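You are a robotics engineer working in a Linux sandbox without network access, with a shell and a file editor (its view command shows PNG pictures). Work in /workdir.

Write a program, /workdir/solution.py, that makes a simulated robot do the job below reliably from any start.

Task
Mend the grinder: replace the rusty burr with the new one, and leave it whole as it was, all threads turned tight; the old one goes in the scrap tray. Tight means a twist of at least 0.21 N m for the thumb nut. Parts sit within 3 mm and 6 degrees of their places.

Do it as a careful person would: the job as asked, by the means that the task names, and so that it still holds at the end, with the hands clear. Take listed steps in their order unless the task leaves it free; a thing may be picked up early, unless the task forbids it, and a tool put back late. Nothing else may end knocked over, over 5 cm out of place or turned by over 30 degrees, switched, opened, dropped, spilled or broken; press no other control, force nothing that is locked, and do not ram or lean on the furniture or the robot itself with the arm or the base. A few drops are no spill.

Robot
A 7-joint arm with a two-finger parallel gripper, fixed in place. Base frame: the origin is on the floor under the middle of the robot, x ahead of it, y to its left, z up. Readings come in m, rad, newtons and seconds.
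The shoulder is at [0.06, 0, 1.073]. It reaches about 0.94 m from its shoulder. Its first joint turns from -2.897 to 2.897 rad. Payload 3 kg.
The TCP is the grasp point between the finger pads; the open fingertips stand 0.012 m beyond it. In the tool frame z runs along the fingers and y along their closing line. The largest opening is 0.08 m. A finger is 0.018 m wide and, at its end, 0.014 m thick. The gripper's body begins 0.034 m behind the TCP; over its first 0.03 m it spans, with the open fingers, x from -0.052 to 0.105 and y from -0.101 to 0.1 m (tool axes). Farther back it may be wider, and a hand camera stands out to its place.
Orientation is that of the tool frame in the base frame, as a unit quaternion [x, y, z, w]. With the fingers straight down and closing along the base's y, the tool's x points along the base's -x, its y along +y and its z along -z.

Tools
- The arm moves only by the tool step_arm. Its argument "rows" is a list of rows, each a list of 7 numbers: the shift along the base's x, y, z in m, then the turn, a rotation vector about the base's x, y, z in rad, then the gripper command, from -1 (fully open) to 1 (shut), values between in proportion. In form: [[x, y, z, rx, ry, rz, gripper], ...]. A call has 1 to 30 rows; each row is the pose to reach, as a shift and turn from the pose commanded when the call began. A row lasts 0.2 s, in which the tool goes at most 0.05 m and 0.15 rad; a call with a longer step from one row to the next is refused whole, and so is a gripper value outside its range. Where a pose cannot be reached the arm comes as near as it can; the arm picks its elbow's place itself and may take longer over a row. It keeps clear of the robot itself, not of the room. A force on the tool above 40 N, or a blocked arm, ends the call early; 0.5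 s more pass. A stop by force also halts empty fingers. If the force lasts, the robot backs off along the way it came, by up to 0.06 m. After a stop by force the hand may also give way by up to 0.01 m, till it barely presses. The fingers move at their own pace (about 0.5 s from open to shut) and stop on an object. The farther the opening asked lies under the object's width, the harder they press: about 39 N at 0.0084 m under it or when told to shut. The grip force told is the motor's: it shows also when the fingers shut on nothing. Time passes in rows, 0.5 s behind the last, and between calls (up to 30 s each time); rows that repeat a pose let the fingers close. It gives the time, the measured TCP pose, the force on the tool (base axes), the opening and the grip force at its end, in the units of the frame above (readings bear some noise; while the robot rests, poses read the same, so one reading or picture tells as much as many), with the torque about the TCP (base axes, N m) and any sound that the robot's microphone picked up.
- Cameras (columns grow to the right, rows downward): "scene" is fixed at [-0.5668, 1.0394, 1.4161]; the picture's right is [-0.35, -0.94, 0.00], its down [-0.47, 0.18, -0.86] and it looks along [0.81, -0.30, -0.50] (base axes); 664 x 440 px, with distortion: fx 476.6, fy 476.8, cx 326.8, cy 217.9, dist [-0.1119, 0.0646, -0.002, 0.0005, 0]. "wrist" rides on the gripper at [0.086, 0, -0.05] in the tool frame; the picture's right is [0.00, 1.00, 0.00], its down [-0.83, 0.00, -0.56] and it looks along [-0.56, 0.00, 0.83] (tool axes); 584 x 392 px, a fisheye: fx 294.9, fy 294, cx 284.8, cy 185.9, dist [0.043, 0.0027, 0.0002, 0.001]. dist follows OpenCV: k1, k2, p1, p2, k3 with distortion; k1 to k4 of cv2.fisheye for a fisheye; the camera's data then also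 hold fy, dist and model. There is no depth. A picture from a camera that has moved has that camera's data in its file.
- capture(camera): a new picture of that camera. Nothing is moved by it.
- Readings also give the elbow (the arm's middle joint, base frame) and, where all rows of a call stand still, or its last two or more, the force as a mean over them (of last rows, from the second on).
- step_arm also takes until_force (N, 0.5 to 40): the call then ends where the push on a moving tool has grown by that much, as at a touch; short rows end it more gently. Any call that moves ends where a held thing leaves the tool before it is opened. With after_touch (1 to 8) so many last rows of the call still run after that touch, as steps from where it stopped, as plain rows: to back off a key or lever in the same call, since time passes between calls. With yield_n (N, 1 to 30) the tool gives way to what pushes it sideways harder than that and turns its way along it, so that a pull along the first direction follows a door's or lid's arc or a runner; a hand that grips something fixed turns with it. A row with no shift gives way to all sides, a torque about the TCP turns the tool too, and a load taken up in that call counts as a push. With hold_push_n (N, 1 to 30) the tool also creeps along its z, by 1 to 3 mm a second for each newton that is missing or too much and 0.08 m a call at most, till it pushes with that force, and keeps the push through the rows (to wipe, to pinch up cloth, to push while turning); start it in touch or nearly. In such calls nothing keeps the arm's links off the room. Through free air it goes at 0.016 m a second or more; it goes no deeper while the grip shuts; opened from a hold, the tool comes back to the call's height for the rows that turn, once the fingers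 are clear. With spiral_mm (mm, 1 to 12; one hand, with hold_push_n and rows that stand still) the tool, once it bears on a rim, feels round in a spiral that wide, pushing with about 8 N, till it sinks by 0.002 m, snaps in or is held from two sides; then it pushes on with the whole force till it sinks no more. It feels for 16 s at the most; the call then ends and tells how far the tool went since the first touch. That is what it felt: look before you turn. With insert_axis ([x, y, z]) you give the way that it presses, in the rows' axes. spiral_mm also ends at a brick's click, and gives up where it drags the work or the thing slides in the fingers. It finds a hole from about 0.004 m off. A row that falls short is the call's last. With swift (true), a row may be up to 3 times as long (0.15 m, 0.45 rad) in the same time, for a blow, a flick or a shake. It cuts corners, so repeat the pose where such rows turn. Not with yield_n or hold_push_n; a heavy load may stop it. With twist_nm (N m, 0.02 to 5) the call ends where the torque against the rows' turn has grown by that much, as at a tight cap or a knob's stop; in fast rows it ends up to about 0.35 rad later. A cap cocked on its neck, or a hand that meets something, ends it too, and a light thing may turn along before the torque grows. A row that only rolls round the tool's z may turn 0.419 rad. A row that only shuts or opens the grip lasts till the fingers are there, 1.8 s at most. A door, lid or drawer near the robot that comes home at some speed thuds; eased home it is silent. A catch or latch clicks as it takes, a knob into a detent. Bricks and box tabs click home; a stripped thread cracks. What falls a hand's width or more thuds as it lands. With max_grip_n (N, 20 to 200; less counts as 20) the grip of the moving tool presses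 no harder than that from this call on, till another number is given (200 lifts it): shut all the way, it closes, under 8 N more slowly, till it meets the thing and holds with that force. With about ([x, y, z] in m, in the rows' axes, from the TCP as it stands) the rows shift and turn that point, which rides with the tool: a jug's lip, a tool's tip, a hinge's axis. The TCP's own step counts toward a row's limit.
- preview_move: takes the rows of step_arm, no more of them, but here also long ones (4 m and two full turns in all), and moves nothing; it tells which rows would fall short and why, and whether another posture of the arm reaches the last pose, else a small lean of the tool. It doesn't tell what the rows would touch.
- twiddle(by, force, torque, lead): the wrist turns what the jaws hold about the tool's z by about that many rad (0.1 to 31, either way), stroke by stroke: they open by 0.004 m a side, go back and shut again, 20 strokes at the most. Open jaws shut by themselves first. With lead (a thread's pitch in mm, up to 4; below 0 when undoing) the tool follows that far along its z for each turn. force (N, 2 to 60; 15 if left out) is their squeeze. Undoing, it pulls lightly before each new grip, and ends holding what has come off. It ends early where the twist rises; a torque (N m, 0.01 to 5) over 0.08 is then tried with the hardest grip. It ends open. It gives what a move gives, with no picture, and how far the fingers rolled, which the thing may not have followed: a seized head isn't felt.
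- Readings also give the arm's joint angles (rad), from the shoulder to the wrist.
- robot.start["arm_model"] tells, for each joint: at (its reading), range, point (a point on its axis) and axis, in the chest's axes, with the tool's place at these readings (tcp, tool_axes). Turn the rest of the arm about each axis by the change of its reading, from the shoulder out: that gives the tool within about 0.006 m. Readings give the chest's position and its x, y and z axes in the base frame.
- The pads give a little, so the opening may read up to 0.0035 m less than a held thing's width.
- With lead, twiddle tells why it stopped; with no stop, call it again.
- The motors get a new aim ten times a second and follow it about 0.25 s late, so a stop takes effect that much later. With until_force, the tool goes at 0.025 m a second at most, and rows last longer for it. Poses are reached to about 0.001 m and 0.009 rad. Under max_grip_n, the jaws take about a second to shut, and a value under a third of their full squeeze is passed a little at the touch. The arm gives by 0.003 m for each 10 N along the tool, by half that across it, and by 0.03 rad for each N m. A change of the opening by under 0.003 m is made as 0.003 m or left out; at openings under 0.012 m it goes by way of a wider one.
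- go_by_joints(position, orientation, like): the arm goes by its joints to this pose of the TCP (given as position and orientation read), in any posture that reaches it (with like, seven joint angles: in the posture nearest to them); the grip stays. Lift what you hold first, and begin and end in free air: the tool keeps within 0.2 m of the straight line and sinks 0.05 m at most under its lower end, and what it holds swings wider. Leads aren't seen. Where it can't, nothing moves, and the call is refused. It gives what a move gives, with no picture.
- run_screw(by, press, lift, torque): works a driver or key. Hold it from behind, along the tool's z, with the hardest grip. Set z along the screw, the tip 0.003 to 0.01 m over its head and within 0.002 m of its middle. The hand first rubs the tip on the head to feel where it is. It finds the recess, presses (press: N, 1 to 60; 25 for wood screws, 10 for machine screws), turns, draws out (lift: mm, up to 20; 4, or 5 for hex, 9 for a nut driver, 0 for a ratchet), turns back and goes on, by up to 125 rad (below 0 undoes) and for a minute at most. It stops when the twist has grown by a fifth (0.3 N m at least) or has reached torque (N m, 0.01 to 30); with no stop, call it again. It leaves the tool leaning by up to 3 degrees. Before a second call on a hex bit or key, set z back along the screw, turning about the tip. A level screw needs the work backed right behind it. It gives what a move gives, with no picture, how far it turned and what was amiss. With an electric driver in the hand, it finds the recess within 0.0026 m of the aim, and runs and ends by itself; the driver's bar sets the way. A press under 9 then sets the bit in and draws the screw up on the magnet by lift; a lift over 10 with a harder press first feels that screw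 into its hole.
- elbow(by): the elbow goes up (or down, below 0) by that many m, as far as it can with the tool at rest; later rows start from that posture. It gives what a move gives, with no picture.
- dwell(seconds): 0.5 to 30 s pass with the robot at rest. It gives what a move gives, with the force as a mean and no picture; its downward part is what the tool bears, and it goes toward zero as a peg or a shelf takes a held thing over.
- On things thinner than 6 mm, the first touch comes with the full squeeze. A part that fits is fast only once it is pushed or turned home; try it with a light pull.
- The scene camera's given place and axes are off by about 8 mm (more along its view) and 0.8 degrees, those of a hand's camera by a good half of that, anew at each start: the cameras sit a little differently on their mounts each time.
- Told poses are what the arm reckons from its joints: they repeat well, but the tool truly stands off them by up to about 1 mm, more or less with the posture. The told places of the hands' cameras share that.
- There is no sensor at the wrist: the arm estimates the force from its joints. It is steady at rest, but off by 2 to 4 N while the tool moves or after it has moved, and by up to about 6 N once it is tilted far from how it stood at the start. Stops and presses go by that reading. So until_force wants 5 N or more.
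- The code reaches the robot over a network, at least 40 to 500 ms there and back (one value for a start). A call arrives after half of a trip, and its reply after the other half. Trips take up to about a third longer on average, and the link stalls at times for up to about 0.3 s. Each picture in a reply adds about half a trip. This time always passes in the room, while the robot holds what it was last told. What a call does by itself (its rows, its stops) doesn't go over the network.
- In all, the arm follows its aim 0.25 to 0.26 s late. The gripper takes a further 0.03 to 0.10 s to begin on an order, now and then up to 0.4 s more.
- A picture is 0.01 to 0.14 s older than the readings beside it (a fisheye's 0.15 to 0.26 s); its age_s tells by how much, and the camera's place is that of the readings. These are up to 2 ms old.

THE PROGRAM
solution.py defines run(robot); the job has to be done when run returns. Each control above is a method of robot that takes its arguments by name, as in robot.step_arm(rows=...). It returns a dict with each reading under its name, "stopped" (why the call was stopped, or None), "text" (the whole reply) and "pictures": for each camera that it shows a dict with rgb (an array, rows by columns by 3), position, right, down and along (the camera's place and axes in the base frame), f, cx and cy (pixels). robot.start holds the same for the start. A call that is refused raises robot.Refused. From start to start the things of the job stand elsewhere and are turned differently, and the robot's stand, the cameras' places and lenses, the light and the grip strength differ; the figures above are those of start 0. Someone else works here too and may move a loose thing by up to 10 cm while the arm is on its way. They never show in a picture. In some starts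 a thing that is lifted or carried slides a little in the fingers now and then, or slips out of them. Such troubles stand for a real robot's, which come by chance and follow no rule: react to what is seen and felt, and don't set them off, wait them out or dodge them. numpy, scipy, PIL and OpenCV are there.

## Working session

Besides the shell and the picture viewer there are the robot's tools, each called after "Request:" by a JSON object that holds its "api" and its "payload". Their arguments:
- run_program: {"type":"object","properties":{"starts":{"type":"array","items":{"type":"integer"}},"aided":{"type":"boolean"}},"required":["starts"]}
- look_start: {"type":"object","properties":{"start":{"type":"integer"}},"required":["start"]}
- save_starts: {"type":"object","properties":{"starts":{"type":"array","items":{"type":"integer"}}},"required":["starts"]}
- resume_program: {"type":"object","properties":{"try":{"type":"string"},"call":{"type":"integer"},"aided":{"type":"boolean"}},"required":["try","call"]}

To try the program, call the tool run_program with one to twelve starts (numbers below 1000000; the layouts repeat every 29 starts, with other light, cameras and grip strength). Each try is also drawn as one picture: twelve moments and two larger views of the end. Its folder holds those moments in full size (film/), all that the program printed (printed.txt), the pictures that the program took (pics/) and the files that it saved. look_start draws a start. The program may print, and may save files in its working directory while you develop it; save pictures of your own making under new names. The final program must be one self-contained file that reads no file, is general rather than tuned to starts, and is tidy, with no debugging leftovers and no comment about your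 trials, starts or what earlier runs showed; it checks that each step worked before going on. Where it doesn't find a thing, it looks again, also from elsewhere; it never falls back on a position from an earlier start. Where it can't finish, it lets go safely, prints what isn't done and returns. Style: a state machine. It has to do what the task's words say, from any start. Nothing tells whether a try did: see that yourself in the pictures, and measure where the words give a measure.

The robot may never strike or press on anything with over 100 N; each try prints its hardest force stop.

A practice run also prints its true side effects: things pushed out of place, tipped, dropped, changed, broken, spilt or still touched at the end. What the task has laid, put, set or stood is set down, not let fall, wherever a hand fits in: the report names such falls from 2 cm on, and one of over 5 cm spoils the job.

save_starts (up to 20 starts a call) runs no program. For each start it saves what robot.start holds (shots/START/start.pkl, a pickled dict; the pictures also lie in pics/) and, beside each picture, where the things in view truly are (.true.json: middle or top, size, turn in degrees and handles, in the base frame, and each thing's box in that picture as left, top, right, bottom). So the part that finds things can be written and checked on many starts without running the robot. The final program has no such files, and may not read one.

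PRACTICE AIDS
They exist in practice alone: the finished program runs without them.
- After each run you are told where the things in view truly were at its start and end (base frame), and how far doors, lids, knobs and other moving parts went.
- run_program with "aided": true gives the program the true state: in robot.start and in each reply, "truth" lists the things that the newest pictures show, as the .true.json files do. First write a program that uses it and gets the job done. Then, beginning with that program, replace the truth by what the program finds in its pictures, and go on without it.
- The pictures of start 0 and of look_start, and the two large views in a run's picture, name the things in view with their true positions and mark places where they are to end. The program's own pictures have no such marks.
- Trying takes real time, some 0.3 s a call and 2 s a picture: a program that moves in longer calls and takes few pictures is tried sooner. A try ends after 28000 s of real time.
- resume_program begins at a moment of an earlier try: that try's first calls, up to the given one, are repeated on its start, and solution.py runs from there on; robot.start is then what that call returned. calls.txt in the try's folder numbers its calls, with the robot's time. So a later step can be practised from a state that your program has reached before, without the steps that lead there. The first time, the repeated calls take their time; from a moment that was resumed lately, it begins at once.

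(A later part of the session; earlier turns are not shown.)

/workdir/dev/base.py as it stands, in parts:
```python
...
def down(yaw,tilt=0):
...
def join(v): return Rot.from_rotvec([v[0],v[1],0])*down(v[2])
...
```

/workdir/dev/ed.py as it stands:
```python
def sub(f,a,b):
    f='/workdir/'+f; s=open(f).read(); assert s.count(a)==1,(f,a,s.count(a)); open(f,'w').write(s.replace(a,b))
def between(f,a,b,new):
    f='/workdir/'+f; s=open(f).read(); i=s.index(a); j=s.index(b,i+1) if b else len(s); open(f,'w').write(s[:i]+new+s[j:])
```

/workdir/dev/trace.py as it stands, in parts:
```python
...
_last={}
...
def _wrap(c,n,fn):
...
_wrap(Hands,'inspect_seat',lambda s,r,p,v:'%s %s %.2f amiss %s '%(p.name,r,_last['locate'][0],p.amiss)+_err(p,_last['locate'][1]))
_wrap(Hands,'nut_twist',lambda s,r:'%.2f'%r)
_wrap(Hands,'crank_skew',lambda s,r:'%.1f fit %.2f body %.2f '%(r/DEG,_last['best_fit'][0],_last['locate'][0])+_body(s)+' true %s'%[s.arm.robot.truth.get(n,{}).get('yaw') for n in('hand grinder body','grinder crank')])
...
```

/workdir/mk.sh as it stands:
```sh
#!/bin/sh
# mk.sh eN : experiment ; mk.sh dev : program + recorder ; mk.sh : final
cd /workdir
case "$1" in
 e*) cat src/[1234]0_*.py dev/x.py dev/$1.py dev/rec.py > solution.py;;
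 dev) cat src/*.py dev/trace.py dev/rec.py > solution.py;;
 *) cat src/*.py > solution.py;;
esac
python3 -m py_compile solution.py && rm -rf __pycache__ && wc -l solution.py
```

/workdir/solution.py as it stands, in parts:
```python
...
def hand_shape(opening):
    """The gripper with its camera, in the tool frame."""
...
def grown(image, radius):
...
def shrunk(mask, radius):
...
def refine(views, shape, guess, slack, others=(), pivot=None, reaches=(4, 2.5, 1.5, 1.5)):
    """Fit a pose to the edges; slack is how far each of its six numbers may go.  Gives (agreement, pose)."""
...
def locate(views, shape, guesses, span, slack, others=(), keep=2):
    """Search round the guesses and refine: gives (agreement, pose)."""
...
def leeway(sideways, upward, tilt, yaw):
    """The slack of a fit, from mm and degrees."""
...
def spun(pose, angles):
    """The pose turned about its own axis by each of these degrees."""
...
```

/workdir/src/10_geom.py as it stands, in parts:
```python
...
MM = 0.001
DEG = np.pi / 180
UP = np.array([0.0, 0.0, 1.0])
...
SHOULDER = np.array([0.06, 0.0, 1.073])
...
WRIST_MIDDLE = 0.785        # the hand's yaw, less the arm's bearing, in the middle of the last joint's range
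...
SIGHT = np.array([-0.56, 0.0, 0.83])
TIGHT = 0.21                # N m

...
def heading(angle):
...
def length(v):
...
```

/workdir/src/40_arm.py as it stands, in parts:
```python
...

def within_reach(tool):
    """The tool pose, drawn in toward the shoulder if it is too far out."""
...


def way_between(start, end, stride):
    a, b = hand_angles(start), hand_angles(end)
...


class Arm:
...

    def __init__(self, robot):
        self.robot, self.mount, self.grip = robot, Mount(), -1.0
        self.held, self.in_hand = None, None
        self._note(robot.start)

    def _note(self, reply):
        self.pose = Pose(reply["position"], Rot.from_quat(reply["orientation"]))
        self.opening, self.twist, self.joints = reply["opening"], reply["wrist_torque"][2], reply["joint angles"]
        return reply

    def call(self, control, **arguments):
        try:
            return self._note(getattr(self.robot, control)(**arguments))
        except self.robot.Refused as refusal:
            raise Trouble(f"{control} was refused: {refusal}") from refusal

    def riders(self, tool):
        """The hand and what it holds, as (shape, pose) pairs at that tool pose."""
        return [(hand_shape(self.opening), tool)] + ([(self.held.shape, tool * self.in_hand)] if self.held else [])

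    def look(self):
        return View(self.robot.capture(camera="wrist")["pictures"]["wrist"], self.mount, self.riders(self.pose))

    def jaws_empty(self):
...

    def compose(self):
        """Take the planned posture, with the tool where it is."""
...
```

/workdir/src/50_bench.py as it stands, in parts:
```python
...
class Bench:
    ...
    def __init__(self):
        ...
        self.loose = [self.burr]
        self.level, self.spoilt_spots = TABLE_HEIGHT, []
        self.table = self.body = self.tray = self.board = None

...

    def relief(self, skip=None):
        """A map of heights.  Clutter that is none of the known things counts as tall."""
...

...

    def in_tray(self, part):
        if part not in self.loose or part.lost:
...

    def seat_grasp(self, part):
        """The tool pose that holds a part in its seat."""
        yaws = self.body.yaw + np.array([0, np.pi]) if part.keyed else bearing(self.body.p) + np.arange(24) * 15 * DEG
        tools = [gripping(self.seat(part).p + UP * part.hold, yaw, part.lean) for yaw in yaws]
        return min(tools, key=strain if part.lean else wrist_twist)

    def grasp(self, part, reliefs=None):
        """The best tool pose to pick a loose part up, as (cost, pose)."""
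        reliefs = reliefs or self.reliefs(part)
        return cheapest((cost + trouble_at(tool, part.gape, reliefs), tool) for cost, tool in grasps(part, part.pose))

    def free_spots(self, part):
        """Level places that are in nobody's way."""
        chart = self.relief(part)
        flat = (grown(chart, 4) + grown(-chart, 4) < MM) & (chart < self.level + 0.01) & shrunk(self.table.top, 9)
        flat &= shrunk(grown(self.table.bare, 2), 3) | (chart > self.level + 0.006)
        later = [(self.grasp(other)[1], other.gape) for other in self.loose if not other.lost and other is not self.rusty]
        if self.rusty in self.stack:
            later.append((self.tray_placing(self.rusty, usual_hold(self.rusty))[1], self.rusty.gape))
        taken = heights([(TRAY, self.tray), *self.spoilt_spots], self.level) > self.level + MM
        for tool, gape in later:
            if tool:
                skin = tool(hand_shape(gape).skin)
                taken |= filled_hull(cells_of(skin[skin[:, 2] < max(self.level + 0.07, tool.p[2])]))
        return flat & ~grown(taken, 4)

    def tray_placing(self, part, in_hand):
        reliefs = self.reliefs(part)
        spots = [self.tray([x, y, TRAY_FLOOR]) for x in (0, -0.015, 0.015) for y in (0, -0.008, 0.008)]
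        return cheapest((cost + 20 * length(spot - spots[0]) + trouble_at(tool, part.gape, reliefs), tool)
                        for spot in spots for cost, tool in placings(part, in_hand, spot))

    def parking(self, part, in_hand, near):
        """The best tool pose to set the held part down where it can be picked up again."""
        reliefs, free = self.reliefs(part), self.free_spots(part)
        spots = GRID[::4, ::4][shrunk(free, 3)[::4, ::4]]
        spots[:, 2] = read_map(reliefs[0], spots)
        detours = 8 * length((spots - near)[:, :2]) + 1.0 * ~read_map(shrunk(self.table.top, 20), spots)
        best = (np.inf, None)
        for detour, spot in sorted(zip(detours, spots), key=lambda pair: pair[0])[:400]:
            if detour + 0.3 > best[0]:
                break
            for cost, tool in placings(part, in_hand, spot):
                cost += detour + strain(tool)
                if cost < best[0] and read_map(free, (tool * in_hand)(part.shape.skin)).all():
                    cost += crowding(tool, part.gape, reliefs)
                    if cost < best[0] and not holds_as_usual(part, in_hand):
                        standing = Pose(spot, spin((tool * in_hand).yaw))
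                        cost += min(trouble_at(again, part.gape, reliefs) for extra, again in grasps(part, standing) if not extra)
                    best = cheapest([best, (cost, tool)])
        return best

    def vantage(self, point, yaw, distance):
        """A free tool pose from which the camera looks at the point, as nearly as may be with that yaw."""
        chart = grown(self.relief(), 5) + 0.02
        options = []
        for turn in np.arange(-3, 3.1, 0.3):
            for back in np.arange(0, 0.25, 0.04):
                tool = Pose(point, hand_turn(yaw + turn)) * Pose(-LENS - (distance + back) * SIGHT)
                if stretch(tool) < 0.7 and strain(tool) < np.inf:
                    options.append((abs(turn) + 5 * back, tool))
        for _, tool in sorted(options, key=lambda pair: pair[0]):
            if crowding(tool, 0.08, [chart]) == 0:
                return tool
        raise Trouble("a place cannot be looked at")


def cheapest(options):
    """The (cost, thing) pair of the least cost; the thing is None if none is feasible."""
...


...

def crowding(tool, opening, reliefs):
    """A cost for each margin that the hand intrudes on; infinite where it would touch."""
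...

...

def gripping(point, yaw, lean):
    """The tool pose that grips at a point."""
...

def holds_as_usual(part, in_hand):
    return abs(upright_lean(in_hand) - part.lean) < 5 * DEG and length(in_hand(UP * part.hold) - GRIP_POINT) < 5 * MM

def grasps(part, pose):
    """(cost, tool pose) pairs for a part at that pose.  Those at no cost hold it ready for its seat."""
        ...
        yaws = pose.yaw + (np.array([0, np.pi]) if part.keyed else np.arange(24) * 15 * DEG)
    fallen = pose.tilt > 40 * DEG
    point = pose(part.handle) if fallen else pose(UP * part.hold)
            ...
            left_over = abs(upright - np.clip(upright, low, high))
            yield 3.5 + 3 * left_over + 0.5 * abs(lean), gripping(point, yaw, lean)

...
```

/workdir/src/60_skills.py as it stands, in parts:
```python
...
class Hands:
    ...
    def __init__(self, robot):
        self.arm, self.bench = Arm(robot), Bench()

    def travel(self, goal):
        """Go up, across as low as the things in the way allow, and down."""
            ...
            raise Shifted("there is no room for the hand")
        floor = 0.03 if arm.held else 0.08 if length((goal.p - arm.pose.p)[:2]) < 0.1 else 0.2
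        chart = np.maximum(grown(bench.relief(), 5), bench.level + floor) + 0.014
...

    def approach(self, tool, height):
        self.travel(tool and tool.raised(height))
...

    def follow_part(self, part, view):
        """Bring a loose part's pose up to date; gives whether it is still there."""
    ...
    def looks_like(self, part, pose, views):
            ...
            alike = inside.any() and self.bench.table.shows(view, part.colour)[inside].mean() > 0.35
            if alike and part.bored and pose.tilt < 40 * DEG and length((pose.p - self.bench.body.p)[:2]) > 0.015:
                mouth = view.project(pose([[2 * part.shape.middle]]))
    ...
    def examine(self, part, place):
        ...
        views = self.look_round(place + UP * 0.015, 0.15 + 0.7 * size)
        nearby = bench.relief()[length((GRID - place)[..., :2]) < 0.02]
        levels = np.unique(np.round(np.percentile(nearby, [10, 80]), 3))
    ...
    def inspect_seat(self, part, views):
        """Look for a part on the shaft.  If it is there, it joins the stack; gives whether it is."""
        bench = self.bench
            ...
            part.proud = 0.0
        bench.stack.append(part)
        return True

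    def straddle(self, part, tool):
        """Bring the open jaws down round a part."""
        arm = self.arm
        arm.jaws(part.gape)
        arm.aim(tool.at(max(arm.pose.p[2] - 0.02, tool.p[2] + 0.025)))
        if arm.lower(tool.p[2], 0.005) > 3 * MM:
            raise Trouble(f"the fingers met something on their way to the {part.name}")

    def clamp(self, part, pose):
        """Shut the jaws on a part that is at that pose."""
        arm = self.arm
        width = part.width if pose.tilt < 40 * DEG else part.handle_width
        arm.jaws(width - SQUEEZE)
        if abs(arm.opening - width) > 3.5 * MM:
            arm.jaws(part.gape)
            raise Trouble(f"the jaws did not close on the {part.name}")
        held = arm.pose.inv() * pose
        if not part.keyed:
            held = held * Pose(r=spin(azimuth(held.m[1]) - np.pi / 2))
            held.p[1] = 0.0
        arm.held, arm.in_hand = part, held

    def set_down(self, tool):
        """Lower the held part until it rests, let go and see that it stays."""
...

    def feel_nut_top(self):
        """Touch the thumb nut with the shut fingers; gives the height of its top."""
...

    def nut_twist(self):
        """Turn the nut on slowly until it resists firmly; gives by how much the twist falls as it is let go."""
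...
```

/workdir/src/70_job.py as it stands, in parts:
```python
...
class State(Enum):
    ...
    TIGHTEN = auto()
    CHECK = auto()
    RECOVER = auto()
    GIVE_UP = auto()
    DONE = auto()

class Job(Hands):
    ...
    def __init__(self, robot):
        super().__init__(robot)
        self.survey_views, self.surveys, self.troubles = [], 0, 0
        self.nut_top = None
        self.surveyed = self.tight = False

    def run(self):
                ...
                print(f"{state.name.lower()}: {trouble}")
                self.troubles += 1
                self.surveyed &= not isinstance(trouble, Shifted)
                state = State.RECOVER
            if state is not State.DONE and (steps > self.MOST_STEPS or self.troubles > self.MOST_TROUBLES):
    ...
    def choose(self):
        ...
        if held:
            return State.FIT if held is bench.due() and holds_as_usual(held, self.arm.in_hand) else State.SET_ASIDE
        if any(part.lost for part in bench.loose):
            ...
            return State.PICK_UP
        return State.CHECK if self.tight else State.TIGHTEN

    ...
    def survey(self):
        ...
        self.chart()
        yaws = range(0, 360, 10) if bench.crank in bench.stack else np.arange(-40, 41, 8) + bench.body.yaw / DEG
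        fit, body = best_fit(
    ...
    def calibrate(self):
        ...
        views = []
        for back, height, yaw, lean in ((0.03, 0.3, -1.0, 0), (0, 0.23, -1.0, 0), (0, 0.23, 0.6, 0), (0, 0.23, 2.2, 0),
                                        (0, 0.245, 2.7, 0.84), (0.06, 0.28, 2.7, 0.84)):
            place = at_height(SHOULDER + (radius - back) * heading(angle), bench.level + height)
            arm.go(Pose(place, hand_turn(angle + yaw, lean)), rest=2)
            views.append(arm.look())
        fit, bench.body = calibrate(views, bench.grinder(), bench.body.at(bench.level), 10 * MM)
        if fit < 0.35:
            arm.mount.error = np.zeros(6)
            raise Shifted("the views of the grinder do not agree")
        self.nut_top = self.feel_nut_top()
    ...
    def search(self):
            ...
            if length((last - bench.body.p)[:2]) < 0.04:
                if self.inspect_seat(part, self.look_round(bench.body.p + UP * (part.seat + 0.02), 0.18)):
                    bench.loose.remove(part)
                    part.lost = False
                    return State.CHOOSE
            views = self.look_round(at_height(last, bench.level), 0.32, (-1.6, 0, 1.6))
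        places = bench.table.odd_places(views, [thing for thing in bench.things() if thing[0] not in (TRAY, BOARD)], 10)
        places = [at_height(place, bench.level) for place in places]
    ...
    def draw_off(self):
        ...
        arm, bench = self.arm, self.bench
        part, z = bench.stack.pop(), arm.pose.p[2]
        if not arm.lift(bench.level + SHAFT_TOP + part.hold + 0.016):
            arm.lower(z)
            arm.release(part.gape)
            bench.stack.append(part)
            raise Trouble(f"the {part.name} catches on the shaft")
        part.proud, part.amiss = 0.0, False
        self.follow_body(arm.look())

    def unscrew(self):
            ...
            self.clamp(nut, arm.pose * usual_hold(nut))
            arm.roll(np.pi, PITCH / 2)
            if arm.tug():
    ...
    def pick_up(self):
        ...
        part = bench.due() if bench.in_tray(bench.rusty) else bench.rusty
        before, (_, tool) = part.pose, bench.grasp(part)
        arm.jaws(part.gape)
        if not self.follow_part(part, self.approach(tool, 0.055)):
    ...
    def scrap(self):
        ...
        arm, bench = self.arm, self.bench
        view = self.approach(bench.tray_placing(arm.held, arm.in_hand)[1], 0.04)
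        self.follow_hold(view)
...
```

```bash
cd /workdir && python3 - <<'E'
import sys; sys.path.insert(0,'dev')
from ed import *
A='src/40_arm.py'; B='src/50_bench.py'; S='src/60_skills.py'; J='src/70_job.py'
between(A,'    def compose(self):',None,'''    def compose(self, tool):
        """Go by the joints to a tool pose, in the planned posture."""
        self.call("go_by_joints", position=tool.p.tolist(), orientation=tool.r.as_quat().tolist(),
                  like=[float(angle) for angle in Posture(tool).joints])
''')
sub(B,"self.level, self.spoilt_spots = TABLE_HEIGHT, []","self.level, self.spoilt_spots, self.mishaps = TABLE_HEIGHT, [], []")
between(B,'    def relief(self, skip=None):','    def in_tray','''    def relief(self, things):
        """A map of these things' heights.  Clutter that is none of the known things counts as tall."""
        chart = heights(things, self.level)
        known = grown(heights(self.things(), self.level) > self.level + MM, 12)
        chart[self.table.clutter & ~known] = self.level + 0.27
        return chart

    def reliefs(self, things):
        """The map of heights with ever wider margins round the things."""
        chart = self.relief(things)
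        return [chart] + [grown(chart, cells) for cells in (1, 2, 4)]

    def effort(self, tool):
        """The strain of a tool pose; it is higher where something went wrong before."""
        return strain(tool) + sum(1.5 for pose in self.mishaps if length((pose.p - tool.p)[:2]) < 0.04
                                  and (pose.r.inv() * tool.r).magnitude() < 0.4)

    def cost(self, tool, opening, reliefs):
        effort = self.effort(tool)
        return effort + crowding(tool, opening, reliefs) if effort < np.inf else effort

''')
between(B,'    def seat_grasp','    def free_spots','''    def seat_grasp(self, part):
        """The tool pose that holds a part in its seat."""
        yaws = self.body.yaw + np.array([0, np.pi]) if part.keyed else bearing(self.body.p) + np.arange(24) * 15 * DEG
        tools = [gripping(self.seat(part).p + UP * part.hold, yaw, part.lean) for yaw in yaws]
        if not part.lean:
            return min(tools, key=wrist_twist)
        reliefs = self.reliefs([])
        return min(tools, key=lambda tool: self.effort(tool) + min(crowding(tool, part.gape, reliefs), 9))

    def seating(self, part, in_hand):
        """The tool pose that puts a part, as it lies in the fingers, in its seat."""
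        yaw = self.body.yaw if part.keyed else (self.seat_grasp(part) * in_hand).yaw
        foot = Pose(self.seat(part).p + UP * THREAD_LENGTH * (part is self.nut), spin(yaw))
        ways = spun(foot, (0, 180) if part is self.hopper else (0,))
        return min((way * in_hand.inv() for way in ways), key=wrist_twist)

    def ready(self, part, in_hand):
        """Whether a part that is held so can be brought to its seat."""
        return (abs(upright_lean(in_hand) - part.lean) < 5 * DEG and length(in_hand(UP * part.hold) - GRIP_POINT) < 5 * MM
                and strain(self.seating(part, in_hand)) < np.inf)

    def knob_grasp(self):
        """The tool pose with the jaws on both sides of the place where the crank's knob belongs."""
        reliefs, knob = self.reliefs([]), self.seat(self.crank)(self.crank.handle)
        tools = [(abs(lean), gripping(knob, self.body.yaw + turn, lean)) for turn in (0, np.pi) for lean in (0, -0.4, 0.4)]
        return cheapest((extra + self.cost(tool, KNOB_GAPE, reliefs), tool) for extra, tool in tools)[1]

    def grasp(self, part, pose, reliefs=None):
        """The best tool pose to pick a part up from that pose, as (cost, pose)."""
        reliefs, options = reliefs or self.reliefs(self.things(part)), []
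        for extra, tool in grasps(part, pose):
            if part.keyed and not self.ready(part, tool.inv() * pose):
                extra = max(extra, REGRIP_COST)
            options.append((extra + self.cost(tool, gape_for(part, pose), reliefs), tool))
        return cheapest(options)

''')
sub(B,"chart = self.relief(part)","chart = self.relief(self.things(part))")
sub(B,"later = [(self.grasp(other)[1], other.gape) for other in self.loose if not other.lost and other is not self.rusty]",
"""later = [(self.grasp(other, other.pose)[1], other.gape) for other in self.loose
                 if not other.lost and other is not self.rusty]""")
between(B,'    def tray_placing','def cheapest','''    def tray_placing(self, part, in_hand):
        reliefs = self.reliefs(self.things(part))
        spots = [self.tray([x, y, TRAY_FLOOR]) for x in (0, -0.015, 0.015) for y in (0, -0.008, 0.008)]
        return cheapest((extra + 20 * length(spot - spots[0]) + self.cost(tool, part.gape, reliefs), tool)
                        for spot in spots for extra, tool in placings(part, in_hand, spot))[1]

    def parking(self, part, in_hand, near):
        """The best tool pose to set the held part down where it can be picked up again, as (cost, pose)."""
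        reliefs, free, ready = self.reliefs(self.things(part)), self.free_spots(part), self.ready(part, in_hand)
        spots = GRID[::4, ::4][shrunk(free, 3)[::4, ::4]]
        spots[:, 2] = read_map(reliefs[0], spots)
        detours = 8 * length((spots - near)[:, :2]) + 1.0 * ~read_map(shrunk(self.table.top, 20), spots)
        best = (np.inf, None)
        for detour, spot in sorted(zip(detours, spots), key=lambda pair: pair[0])[:400]:
            if detour + 0.3 > best[0]:
                break
            for cost, tool in placings(part, in_hand, spot):
                cost += detour + self.effort(tool)
                if cost < best[0] and read_map(free, (tool * in_hand)(part.shape.skin)).all():
                    cost += crowding(tool, part.gape, reliefs)
                    if cost < best[0] and not ready:
                        cost += self.grasp(part, Pose(spot, spin((tool * in_hand).yaw)), reliefs)[0]
                    best = cheapest([best, (cost, tool)])
        return best

    def vantage(self, point, yaw, distance):
        """A free tool pose from which the camera looks at the point, as nearly as may be with that yaw."""
        chart = grown(self.relief(self.things()), 5) + 0.02
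        options = []
        for turn in np.arange(-3, 3.1, 0.3):
            for back in np.arange(0, 0.25, 0.04):
                tool = Pose(point, hand_turn(yaw + turn)) * Pose(-LENS - (distance + back) * SIGHT)
                if strain(tool) < 1.5:
                    options.append((abs(turn) + 5 * back, tool))
        for _, tool in sorted(options, key=lambda pair: pair[0]):
            if crowding(tool, 0.08, [chart]) == 0:
                return tool
        raise Trouble("a place cannot be looked at")

    def overpass(self, start, goal, skin, floor):
        """The lowest way to over the goal that keeps the forearm, and these points of the tool, clear of all things."""
        chart = np.maximum(grown(self.relief(self.things()), 5), self.level + floor) + 0.014
        way = [start] + [within_reach(tool) for tool in way_between(start, goal, 0.036)]
        need = [tool.p[2] + max(intrusion(chart, tool(skin)), intrusion(chart, forearm_skin(tool)) + 0.02) for tool in way]
        need = np.maximum(ndimage.maximum_filter1d(need, 3), min(start.p[2], goal.p[2]))
        need = np.minimum(np.maximum.accumulate(need), np.maximum.accumulate(need[::-1])[::-1])
        return [within_reach(tool.at(z)) for tool, z in zip(way, need)]


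''')
sub(B,"later.append((self.tray_placing(self.rusty, usual_hold(self.rusty))[1], self.rusty.gape))","later.append((self.tray_placing(self.rusty, usual_hold(self.rusty)), self.rusty.gape))")
between(B,'def crowding(','def gripping','''def intrusion(chart, points):
    """How far the deepest of the points lies under a map of heights."""
    return (read_map(chart, points) - points[:, 2]).max()


def forearm_skin(tool):
    return Posture(tool).forearm(FOREARM.skin)


def crowding(tool, opening, reliefs):
    """A cost for each margin that the hand or the forearm intrudes on; infinite where they would touch."""
    skin = hand_shape(opening).skin
    hand = tool(skin) - UP * np.where(skin[:, 2:] < -0.03, 6 * MM, -0.5 * MM)
    headroom = -intrusion(reliefs[-1], forearm_skin(tool))
    if headroom < 0.012:
        return np.inf
    return (50 * max(0.05 - headroom, 0)
            + sum(cost for cost, chart in zip((np.inf, 3.0, 1.0, 0.7), reliefs) if intrusion(chart, hand) > 0))


''')
between(B,'def holds_as_usual','def grasps','''def width_for(part, pose):
    """The part's width between the jaws when it is picked up from that pose."""
    return part.handle_width if pose.tilt > FALLEN else part.width


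def gape_for(part, pose):
    return part.gape + width_for(part, pose) - part.width


''')
sub(B,"fallen = pose.tilt > 40 * DEG","fallen = pose.tilt > FALLEN")
sub(B,"yield 3.5 + 3","yield REGRIP_COST + 3")
sub('src/10_geom.py',"TIGHT = 0.21 ","""KNOB_GAPE = 0.06            # the opening that passes the knob of a crank that is askew
FALLEN = 40 * DEG           # a part that is tilted more has fallen over
REGRIP_COST = 3.5           # in the planning, of having to set a part down and grip it anew
TIGHT = 0.21 """)

# skills
between(S,'    def __init__(self, robot):','    def approach','''    def __init__(self, robot):
        self.arm, self.bench = Arm(robot), Bench()

    def regain_posture(self):
        """High over the table, take the posture that the planning counts on."""
        arm = self.arm
        arm.lift(self.bench.level + 0.36)
        arm.compose(within_reach(Pose(arm.pose.p, hand_turn(bearing(arm.pose.p) + WRIST_MIDDLE)), 0.02))

    def travel(self, goal):
        """Go up, across as low as the things in the way allow, and down."""
        arm, bench = self.arm, self.bench
        if goal is None:
            raise Shifted("there is no room for the hand")
        floor = 0.03 if arm.held else 0.08 if length((goal.p - arm.pose.p)[:2]) < 0.1 else 0.2
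        skin, low = np.vstack([pose(shape.skin) for shape, pose in arm.riders(Pose())]), bench.level + 0.17
        arm.go(*bench.overpass(arm.pose, goal, skin, floor), careful_below=low)
        if arm.awry():
            self.regain_posture()
            arm.go(*bench.overpass(arm.pose, goal, skin, 0.2))
        arm.go(goal, rest=2, careful_below=low)

''')
between(A,'def within_reach','def way_between','''def within_reach(tool, margin=2 * MM):
    """The tool pose, drawn in toward the shoulder if it is too far out."""
    return tool.moved(heading(bearing(tool.p)) * 1.1 * min(Posture(tool).slack - margin, 0))


''')
sub(S,"pose.tilt < 40 * DEG and length","pose.tilt < FALLEN and length")
sub(S,"bench.relief()[length","bench.relief(bench.things())[length")
between(S,'    def straddle','        held = arm.pose.inv() * pose','''    def straddle(self, part, tool):
        """Bring the open jaws down round a part."""
        arm = self.arm
        arm.aim(tool.at(max(arm.pose.p[2] - 0.02, tool.p[2] + 0.025)))
        if arm.lower(tool.p[2], 0.005) > 3 * MM:
            raise Trouble(f"the fingers met something on their way to the {part.name}")

    def pinch(self, part, width):
        """Shut the jaws on a part, and see that they stop at its width."""
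        arm, before = self.arm, self.arm.opening
        arm.jaws(width - SQUEEZE)
        if abs(arm.opening - width) > 3.5 * MM:
            arm.jaws(before)
            raise Trouble(f"the jaws did not close on the {part.name}")

    def clamp(self, part, pose):
        """Take hold of a part that is at that pose."""
        arm = self.arm
        self.pinch(part, width_for(part, pose))
''')
between(S,'    def set_down','    def feel_nut_top','''    def let_go(self):
        """Open the jaws.  A loose part that they held counts as lost until it is seen."""
        arm, part = self.arm, self.arm.held
        if part and part not in self.bench.stack:
            part.pose, part.lost = arm.pose * arm.in_hand, True
            self.bench.loose.append(part)
        if part or not arm.jaws_empty():
            arm.release(max(part.gape if part else 0.0, arm.opening + 0.012))

    def set_down(self, tool):
        """Lower the held part until it rests, let go and see that it stays."""
        arm, bench, part = self.arm, self.bench, self.arm.held
        self.travel(tool and tool.raised(0.018))
        short = arm.lower(tool.p[2] - 0.012, 0.003) - 0.012
        if short > 0.01:
            bench.spoilt_spots.append((part.shape, tool * arm.in_hand))
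            raise Shifted(f"something is in the way of the {part.name}")
        pose = (tool if short > -4 * MM else arm.pose) * arm.in_hand
        self.let_go()
        part.pose = Pose(at_height(pose.p, pose(part.shape.skin)[:, 2].min()), spin(pose.yaw))
        arm.lift(tool.p[2] + 0.06)
        self.follow_part(part, arm.look())

''')
sub(S,'''    def nut_twist(self):''','''    def nut_stroke(self, start_yaw):
        """Roll the open jaws back and turn the nut on by half a turn; gives whether it resisted."""
        arm, nut = self.arm, self.bench.nut
        arm.jaws(nut.width + 0.011)
        arm.roll(start_yaw - hand_angles(arm.pose)[2], rise=self.bench.seat_grasp(nut).p[2] - arm.pose.p[2])
        self.pinch(nut, nut.width)
        resists = arm.roll(-np.pi, 0.11, -PITCH / 2, twist_nm=TIGHT) and arm.roll(-0.5, 0.05, twist_nm=TIGHT)
        nut.proud = max(nut.proud - PITCH * (start_yaw - hand_angles(arm.pose)[2]) / (2 * np.pi), 0.0)
        return bool(resists)

    def nut_twist(self):''')
sub(S,'''    def follow_part(self''','''    def follow_tray(self, view):
        fit, pose = locate([view], TRAY, spun(self.bench.tray, (0, -4, 4)), 0.015, leeway(5, 0, 0, 4))
        if fit < 0.25:
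            raise Shifted("the scrap tray is not where it was")
        self.bench.tray = pose

    def follow_part(self''')

# job
sub(J,"    CHECK = auto()\n","    CHECK = auto()\n    STRAIGHTEN = auto()\n    FINISH = auto()\n")
sub(J,"self.survey_views, self.surveys, self.troubles = [], 0, 0\n        self.nut_top = None\n        self.surveyed = self.tight = False",
      "self.survey_views, self.nut_top = [], None\n        self.surveys = self.troubles = 0\n        self.surveyed = self.tight = self.checked = False")
sub(J,"holds_as_usual(held, self.arm.in_hand)","bench.ready(held, self.arm.in_hand)")
sub(J,"        return State.CHECK if self.tight else State.TIGHTEN","        if not self.tight:\n            return State.TIGHTEN\n        return State.FINISH if self.checked else State.CHECK")
sub(J,"if bench.crank in bench.stack else np.arange","if self.nut_top is None else np.arange")
between(J,"        for back, height, yaw, lean in","        if fit < 0.35:",'''        for back, height, yaw, lean in ((0.03, 0.3, -1.0, 0), (0, 0.23, -1.0, 0), (0, 0.23, 0.6, 0), (0, 0.23, 2.2, 0),
                                        (0, 0.245, 2.2, 0.84), (0.06, 0.28, 2.2, 0.84)):
            place = at_height(SHOULDER + (radius - back) * heading(angle), bench.level + height)
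            views.append(self.approach(within_reach(Pose(place, hand_turn(angle + yaw, lean)), 0.01), 0.0))
        _, body = calibrate(views, bench.grinder(), bench.body.at(bench.level), 10 * MM)
        bench.body = max(spun(body, (0, 90, 180, 270)), key=lambda pose: refine(
            views, CRANK, pose.raised(bench.crank.seat), leeway(1, 1, 0.5, 2), pivot=0 * UP)[0])
        fit, bench.body = calibrate(views, bench.grinder(), bench.body.at(bench.level), 10 * MM)
''')
sub(J,'''        if not arm.lift(bench.level + SHAFT_TOP + part.hold + 0.016):
            arm.lower(z)
            arm.release(part.gape)
            bench.stack.append(part)
            raise Trouble(f"the {part.name} catches on the shaft")
''','''        try:
            arm.lift(bench.level + SHAFT_TOP + part.hold + 0.016)
        except HeldBack:
            arm.lower(z)
            self.let_go()
            raise
''')
sub(J,"        self.tight = False\n        self.reach_seat(nut)","        self.tight = self.checked = False\n        self.reach_seat(nut)")
sub(J,"arm.roll(np.pi, PITCH / 2)","arm.roll(np.pi, 0.25, PITCH / 2)")
sub(J,"before, (_, tool) = part.pose, bench.grasp(part)\n        arm.jaws(part.gape)","before, (_, tool) = part.pose, bench.grasp(part, part.pose)\n        arm.jaws(gape_for(part, before))")
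between(J,"        view = self.approach(bench.tray_placing",None,'''        view = self.approach(bench.tray_placing(arm.held, arm.in_hand), 0.04)
        self.follow_hold(view)
        self.follow_tray(view)
        self.set_down(bench.tray_placing(arm.held, arm.in_hand))
        return State.CHOOSE

    def fit(self):
        """Thread the held part on the shaft, feeling for the way where it catches."""
        arm, bench, part = self.arm, self.bench, self.arm.held
        clear = bench.level + SHAFT_TOP + part.hold + GRIP_POINT[2]
        view = self.approach(bench.seating(part, arm.in_hand).at(clear), 0.022)
        self.follow_hold(view)
        self.follow_body(view)
        if not bench.ready(part, arm.in_hand):
            return State.SET_ASIDE
        tool = bench.seating(part, arm.in_hand)
        arm.aim(tool.at(clear + 0.008))
        for _ in range(5):
            short = arm.lower(tool.p[2] - 6 * MM, 0.002 if part.hold < 0.02 else 0.004) - 6 * MM
            if short < 2.2 * MM:
                break
            arm.feel_for_hole()
        if short < -5 * MM:
            raise Shifted(f"the {part.name} did not meet its seat")
        if short > 4 * MM:
            print(f"fit: the {part.name} does not go home; it is gripped anew")
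            bench.stack.append(part)
            self.draw_off()
            return State.SET_ASIDE
        self.let_go()
        arm.lift(bench.level + SHAFT_TOP + 0.045)
        self.inspect_seat(part, [arm.look()] + self.look_round(bench.seat(part).p + UP * 0.02, 0.17, (0.0,)))
        return State.CHOOSE

    def tighten(self):
        """Run the nut down, and turn it on until the measured twist is well over what is asked."""
        arm, nut = self.arm, self.bench.nut
        self.reach_seat(nut)
        start_yaw = hand_angles(arm.pose)[2] + 0.6 * np.pi
        for _ in range(22):
            twist = self.nut_twist() if self.nut_stroke(start_yaw) else 0.0
            if twist > 1.4 * TIGHT:
                print(f"the thumb nut is tight at {twist:.2f} N m")
                self.tight, nut.proud = True, 0.0
                arm.lift(self.nut_top + 0.04)
                return State.CHOOSE
        nut.amiss = True
        raise Trouble("the thumb nut does not come tight")

    def check(self):
        """See that the crank is in line, feel that the nut is as low as it was, and look into the scrap tray."""
        bench = self.bench
        if abs(self.crank_skew()) > 3 * DEG:
            return State.STRAIGHTEN
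        proud = self.feel_nut_top() - self.nut_top
        if abs(proud) > 1.3 * MM:
            (bench.crank if abs(proud) < 3 * MM else bench.burr).amiss = True
            raise Trouble(f"the thumb nut stands {proud / MM:.1f} mm higher than it did")
        view, = self.look_round(bench.rusty.pose(BURR.middle), 0.2, (0.0,))
        self.follow_tray(view)
        self.follow_part(bench.rusty, view)
        self.checked = True
        return State.CHOOSE

    def straighten(self):
        """Ease the nut, and bring the crank in line by closing the jaws loosely round its knob."""
        arm, bench = self.arm, self.bench
        self.tight = False
        self.reach_seat(bench.nut)
        self.pinch(bench.nut, bench.nut.width)
        arm.roll(100 * DEG, 0.15)
        arm.jaws(KNOB_GAPE)
        arm.lift(self.nut_top + 0.04)
        before, tool = bench.body, bench.knob_grasp()
        self.follow_body(self.approach(tool, 0.045))
        self.straddle(bench.crank, bench.body * before.inv() * tool)
        for width in (bench.crank.handle_width + 0.012, bench.crank.handle_width + 2 * MM, KNOB_GAPE):
            arm.jaws(width)
        arm.lift(self.nut_top + 0.04)
        return State.CHOOSE

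    def retire(self):
        angle, z = bearing(self.arm.pose.p), self.bench.level + 0.3
        self.arm.lift(z)
        self.arm.go(Pose(at_height(SHOULDER + 0.45 * heading(angle), z + 0.08), hand_turn(angle)))

    def finish(self):
        self.retire()
        print("the grinder is mended, and the rusty burr is in the scrap tray")
        return State.DONE

    def recover(self):
        """Let go of what is fast or has slipped, and raise the hand clear of the work."""
        arm, bench = self.arm, self.bench
        if arm.held in (None, *bench.stack) or arm.jaws_empty():
            self.let_go()
        try:
            arm.lift(bench.level + SHAFT_TOP + 0.065)
        except HeldBack:
            self.let_go()
            raise
        if arm.awry():
            self.regain_posture()
        return State.CHOOSE

    def put_down(self):
        """Get rid of a held part gently: on a free spot or, failing that, right under the hand."""
        arm = self.arm
        try:
            if arm.held:
                self.set_aside()
        finally:
            if arm.held:
                arm.lower(self.bench.level)
                self.let_go()

    def give_up(self):
        bench = self.bench
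        for step in (self.recover, self.put_down, self.retire):
            try:
                step()
            except Trouble as trouble:
                print(f"give up: {trouble}")
        left = [f"fit the {part.name}" for part in bench.order if part not in bench.stack or not bench.sound()]
        left += [] if bench.in_tray(bench.rusty) else ["put the rusty burr in the scrap tray"]
        print("not done:", ", ".join(left + ["check the assembly" if self.tight else "tighten the thumb nut"]))
        return State.DONE


def run(robot):
    Job(robot).run()
''')
sub(J,'''                if self.inspect_seat(part, self.look_round(bench.body.p + UP * (part.seat + 0.02), 0.18)):
                    bench.loose.remove(part)
                    part.lost = False
''','''                if self.inspect_seat(part, self.look_round(bench.body.p + UP * (part.seat + 0.02), 0.18)):
''')
sub(S,"        bench.stack.append(part)\n        return True","        part.lost = False\n        bench.loose.remove(part)\n        bench.stack.append(part)\n        return True")
sub(S,"Look for a part on the shaft.","Look for a lost part on the shaft.")
sub(J,"                self.troubles += 1\n","                self.troubles += 1\n                self.bench.mishaps.append(self.goal)\n")
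sub(S,"        self.arm, self.bench = Arm(robot), Bench()\n","        self.arm, self.bench = Arm(robot), Bench()\n        self.goal = self.arm.pose\n")
sub(S,"        floor = 0.03 if","        self.goal = goal\n        floor = 0.03 if")
sub('dev/trace.py',"_wrap(Hands,'nut_twist'","_wrap(Hands,'regain_posture',lambda s,r:'')\n_wrap(Hands,'nut_stroke',lambda s,r,y:'%s %.0f proud %.1f'%(r,(y-hand_angles(s.arm.pose)[2])/DEG,s.bench.nut.proud*1e3) if abs(y-hand_angles(s.arm.pose)[2]-np.pi)>.05 else None)\n_wrap(Hands,'follow_tray',lambda s,r,v:'%.2f'%_last['locate'][0])\n_wrap(Hands,'nut_twist'")
E
grep -n "proud" src/*.py; ./mk.sh && python3 -m pyflakes solution.py; grep -n "holds_as_usual\|trouble_at\|stretch\|screw(" solution.py
```

```text
src/50_bench.py:22:    proud: float = 0.0          # how far it stands above its seat
src/50_bench.py:57:        return self.body.raised(part.seat + part.proud)
src/50_bench.py:63:            shape = shape.joined(part.shape, part.seat + part.proud)
src/60_skills.py:136:        part.proud = max(pose.p[2] - seat.p[2], 0.0)
src/60_skills.py:137:        part.amiss = part.proud > 3 * MM + THREAD_LENGTH * (part is bench.nut)
src/60_skills.py:139:            part.proud = 0.0
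src/60_skills.py:212:        nut.proud = max(nut.proud - PITCH * (start_yaw - hand_angles(arm.pose)[2]) / (2 * np.pi), 0.0)
src/70_job.py:187:        part.proud, part.amiss = 0.0, False
src/70_job.py:203:            nut.proud = min(nut.proud + PITCH / 2, THREAD_LENGTH)
src/70_job.py:279:                self.tight, nut.proud = True, 0.0
src/70_job.py:290:        proud = self.feel_nut_top() - self.nut_top
src/70_job.py:291:        if abs(proud) > 1.3 * MM:
src/70_job.py:292:            (bench.crank if abs(proud) < 3 * MM else bench.burr).amiss = True
src/70_job.py:293:            raise Trouble(f"the thumb nut stands {proud / MM:.1f} mm higher than it did")
1726 solution.py
1550:    def unscrew(self):
python3.13: No module named pyflakes
```

```bash
cd /workdir && python3 - <<'E'
import sys; sys.path.insert(0,'dev')
from ed import *
J='src/70_job.py'
sub(J,"            raise\n        part.proud, part.amiss = 0.0, False\n","            raise\n")
sub(J,"part, z = bench.stack.pop(), arm.pose.p[2]\n","part, z = bench.stack.pop(), arm.pose.p[2]\n        part.proud, part.amiss = 0.0, False\n")
sub(J,"self.surveys = self.troubles = 0","self.surveys = self.straightenings = self.troubles = 0")
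sub(J,"abs(self.crank_skew()) > 3 * DEG","abs(self.crank_skew()) > min(3 + self.straightenings, 5.5) * DEG")
sub(J,"        self.tight = False\n        self.reach_seat(bench.nut)","        self.tight = False\n        self.straightenings += 1\n        self.reach_seat(bench.nut)")
E
./mk.sh dev
```

```text
1803 solution.py
```

Request:
{"api": "run_program", "payload": {"starts": [25,26], "aided": true}}

```text
start 25: the program ran to its end; ended at 1020 s after 545 calls; force stops 0; side effects: none; picture: runs/030_start25/film.png
truly, at the start (base frame, m): hand grinder body middle [0.272, 0.659, 0.81], turned -37.0 degrees; new burr middle [0.131, 0.712, 0.735], turned 108.0 degrees; ring burr middle [0.272, 0.659, 0.82], turned -37.0 degrees; bean hopper middle [0.272, 0.659, 0.852], turned -37.0 degrees; grinder crank middle [0.306, 0.633, 0.895], turned -37.0 degrees; thumb nut middle [0.272, 0.659, 0.898], turned -37.0 degrees; mill scrap top [0.024, 0.775, 0.724], turned -39.0 degrees; grinder parts board middle [0.537, 0.541, 0.73], turned -18.0 degrees
truly, at the end (base frame, m): hand grinder body middle [0.272, 0.658, 0.81], turned -37.0 degrees; ring burr middle [0.272, 0.657, 0.82], turned -36.0 degrees; bean hopper middle [0.272, 0.658, 0.852], turned -36.0 degrees; grinder crank middle [0.484, 0.544, 0.747], turned -58.0 degrees; thumb nut middle [0.202, 0.539, 0.729], turned -11.0 degrees; rusty burr middle [0.02, 0.774, 0.739], turned 5.0 degrees; mill scrap top [0.024, 0.775, 0.724], turned -39.0 degrees
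pick_up: there is no room for the hand
pick_up: there is no room for the hand
pick_up: there is no room for the hand
pick_up: there is no room for the hand
pick_up: there is no room for the hand
pick_up: there is no room for the hand
pick_up: there is no room for the hand
pick_up: there is no room for the hand
pick_up: there is no room for the hand
pick_up: there is no room for the hand
pick_up: there is no room for the hand
pick_up: there is no room for the hand
pick_up: there is no room for the hand
pick_up: there is no room for the hand
pick_up: there is no room for the hand
pick_up: there is no room for the hand
pick_up: there is no room for the hand
not done: fit the crank, fit the thumb nut, tighten the thumb nut

start 26: the program ran to its end; ended at 1360 s after 744 calls; force stops 0; side effects: none; picture: runs/030_start26/film.png
truly, at the start (base frame, m): hand grinder body middle [0.398, 0.419, 0.81], turned 30.0 degrees; new burr middle [0.604, 0.439, 0.74], turned 122.0 degrees; ring burr middle [0.398, 0.419, 0.82], turned 30.0 degrees; bean hopper middle [0.398, 0.419, 0.852], turned 30.0 degrees; grinder crank middle [0.435, 0.441, 0.895], turned 30.0 degrees; thumb nut middle [0.398, 0.419, 0.898], turned 30.0 degrees; rusty burr middle [0.398, 0.419, 0.819], turned 30.0 degrees; mill scrap top [0.301, 0.635, 0.724], turned -24.0 degrees
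truly, at the end (base frame, m): hand grinder body middle [0.398, 0.419, 0.81], turned 30.0 degrees; new burr middle [0.398, 0.42, 0.819], turned -163.0 degrees; ring burr middle [0.399, 0.42, 0.82], turned 30.0 degrees; bean hopper middle [0.398, 0.42, 0.852], turned 31.0 degrees; grinder crank middle [0.435, 0.44, 0.895], turned 29.0 degrees; thumb nut middle [0.398, 0.419, 0.898], turned 87.0 degrees; rusty burr middle [0.295, 0.634, 0.739], turned -177.0 degrees; mill scrap top [0.301, 0.635, 0.724], turned -24.0 degrees; scrap tray middle [0.301, 0.635, 0.734], turned -24.0 degrees
pick_up: the new burr is not where it was
take_off: the hand was held back on its way up
the thumb nut is tight at 0.39 N m
the grinder is mended, and the rusty burr is in the scrap tray
```

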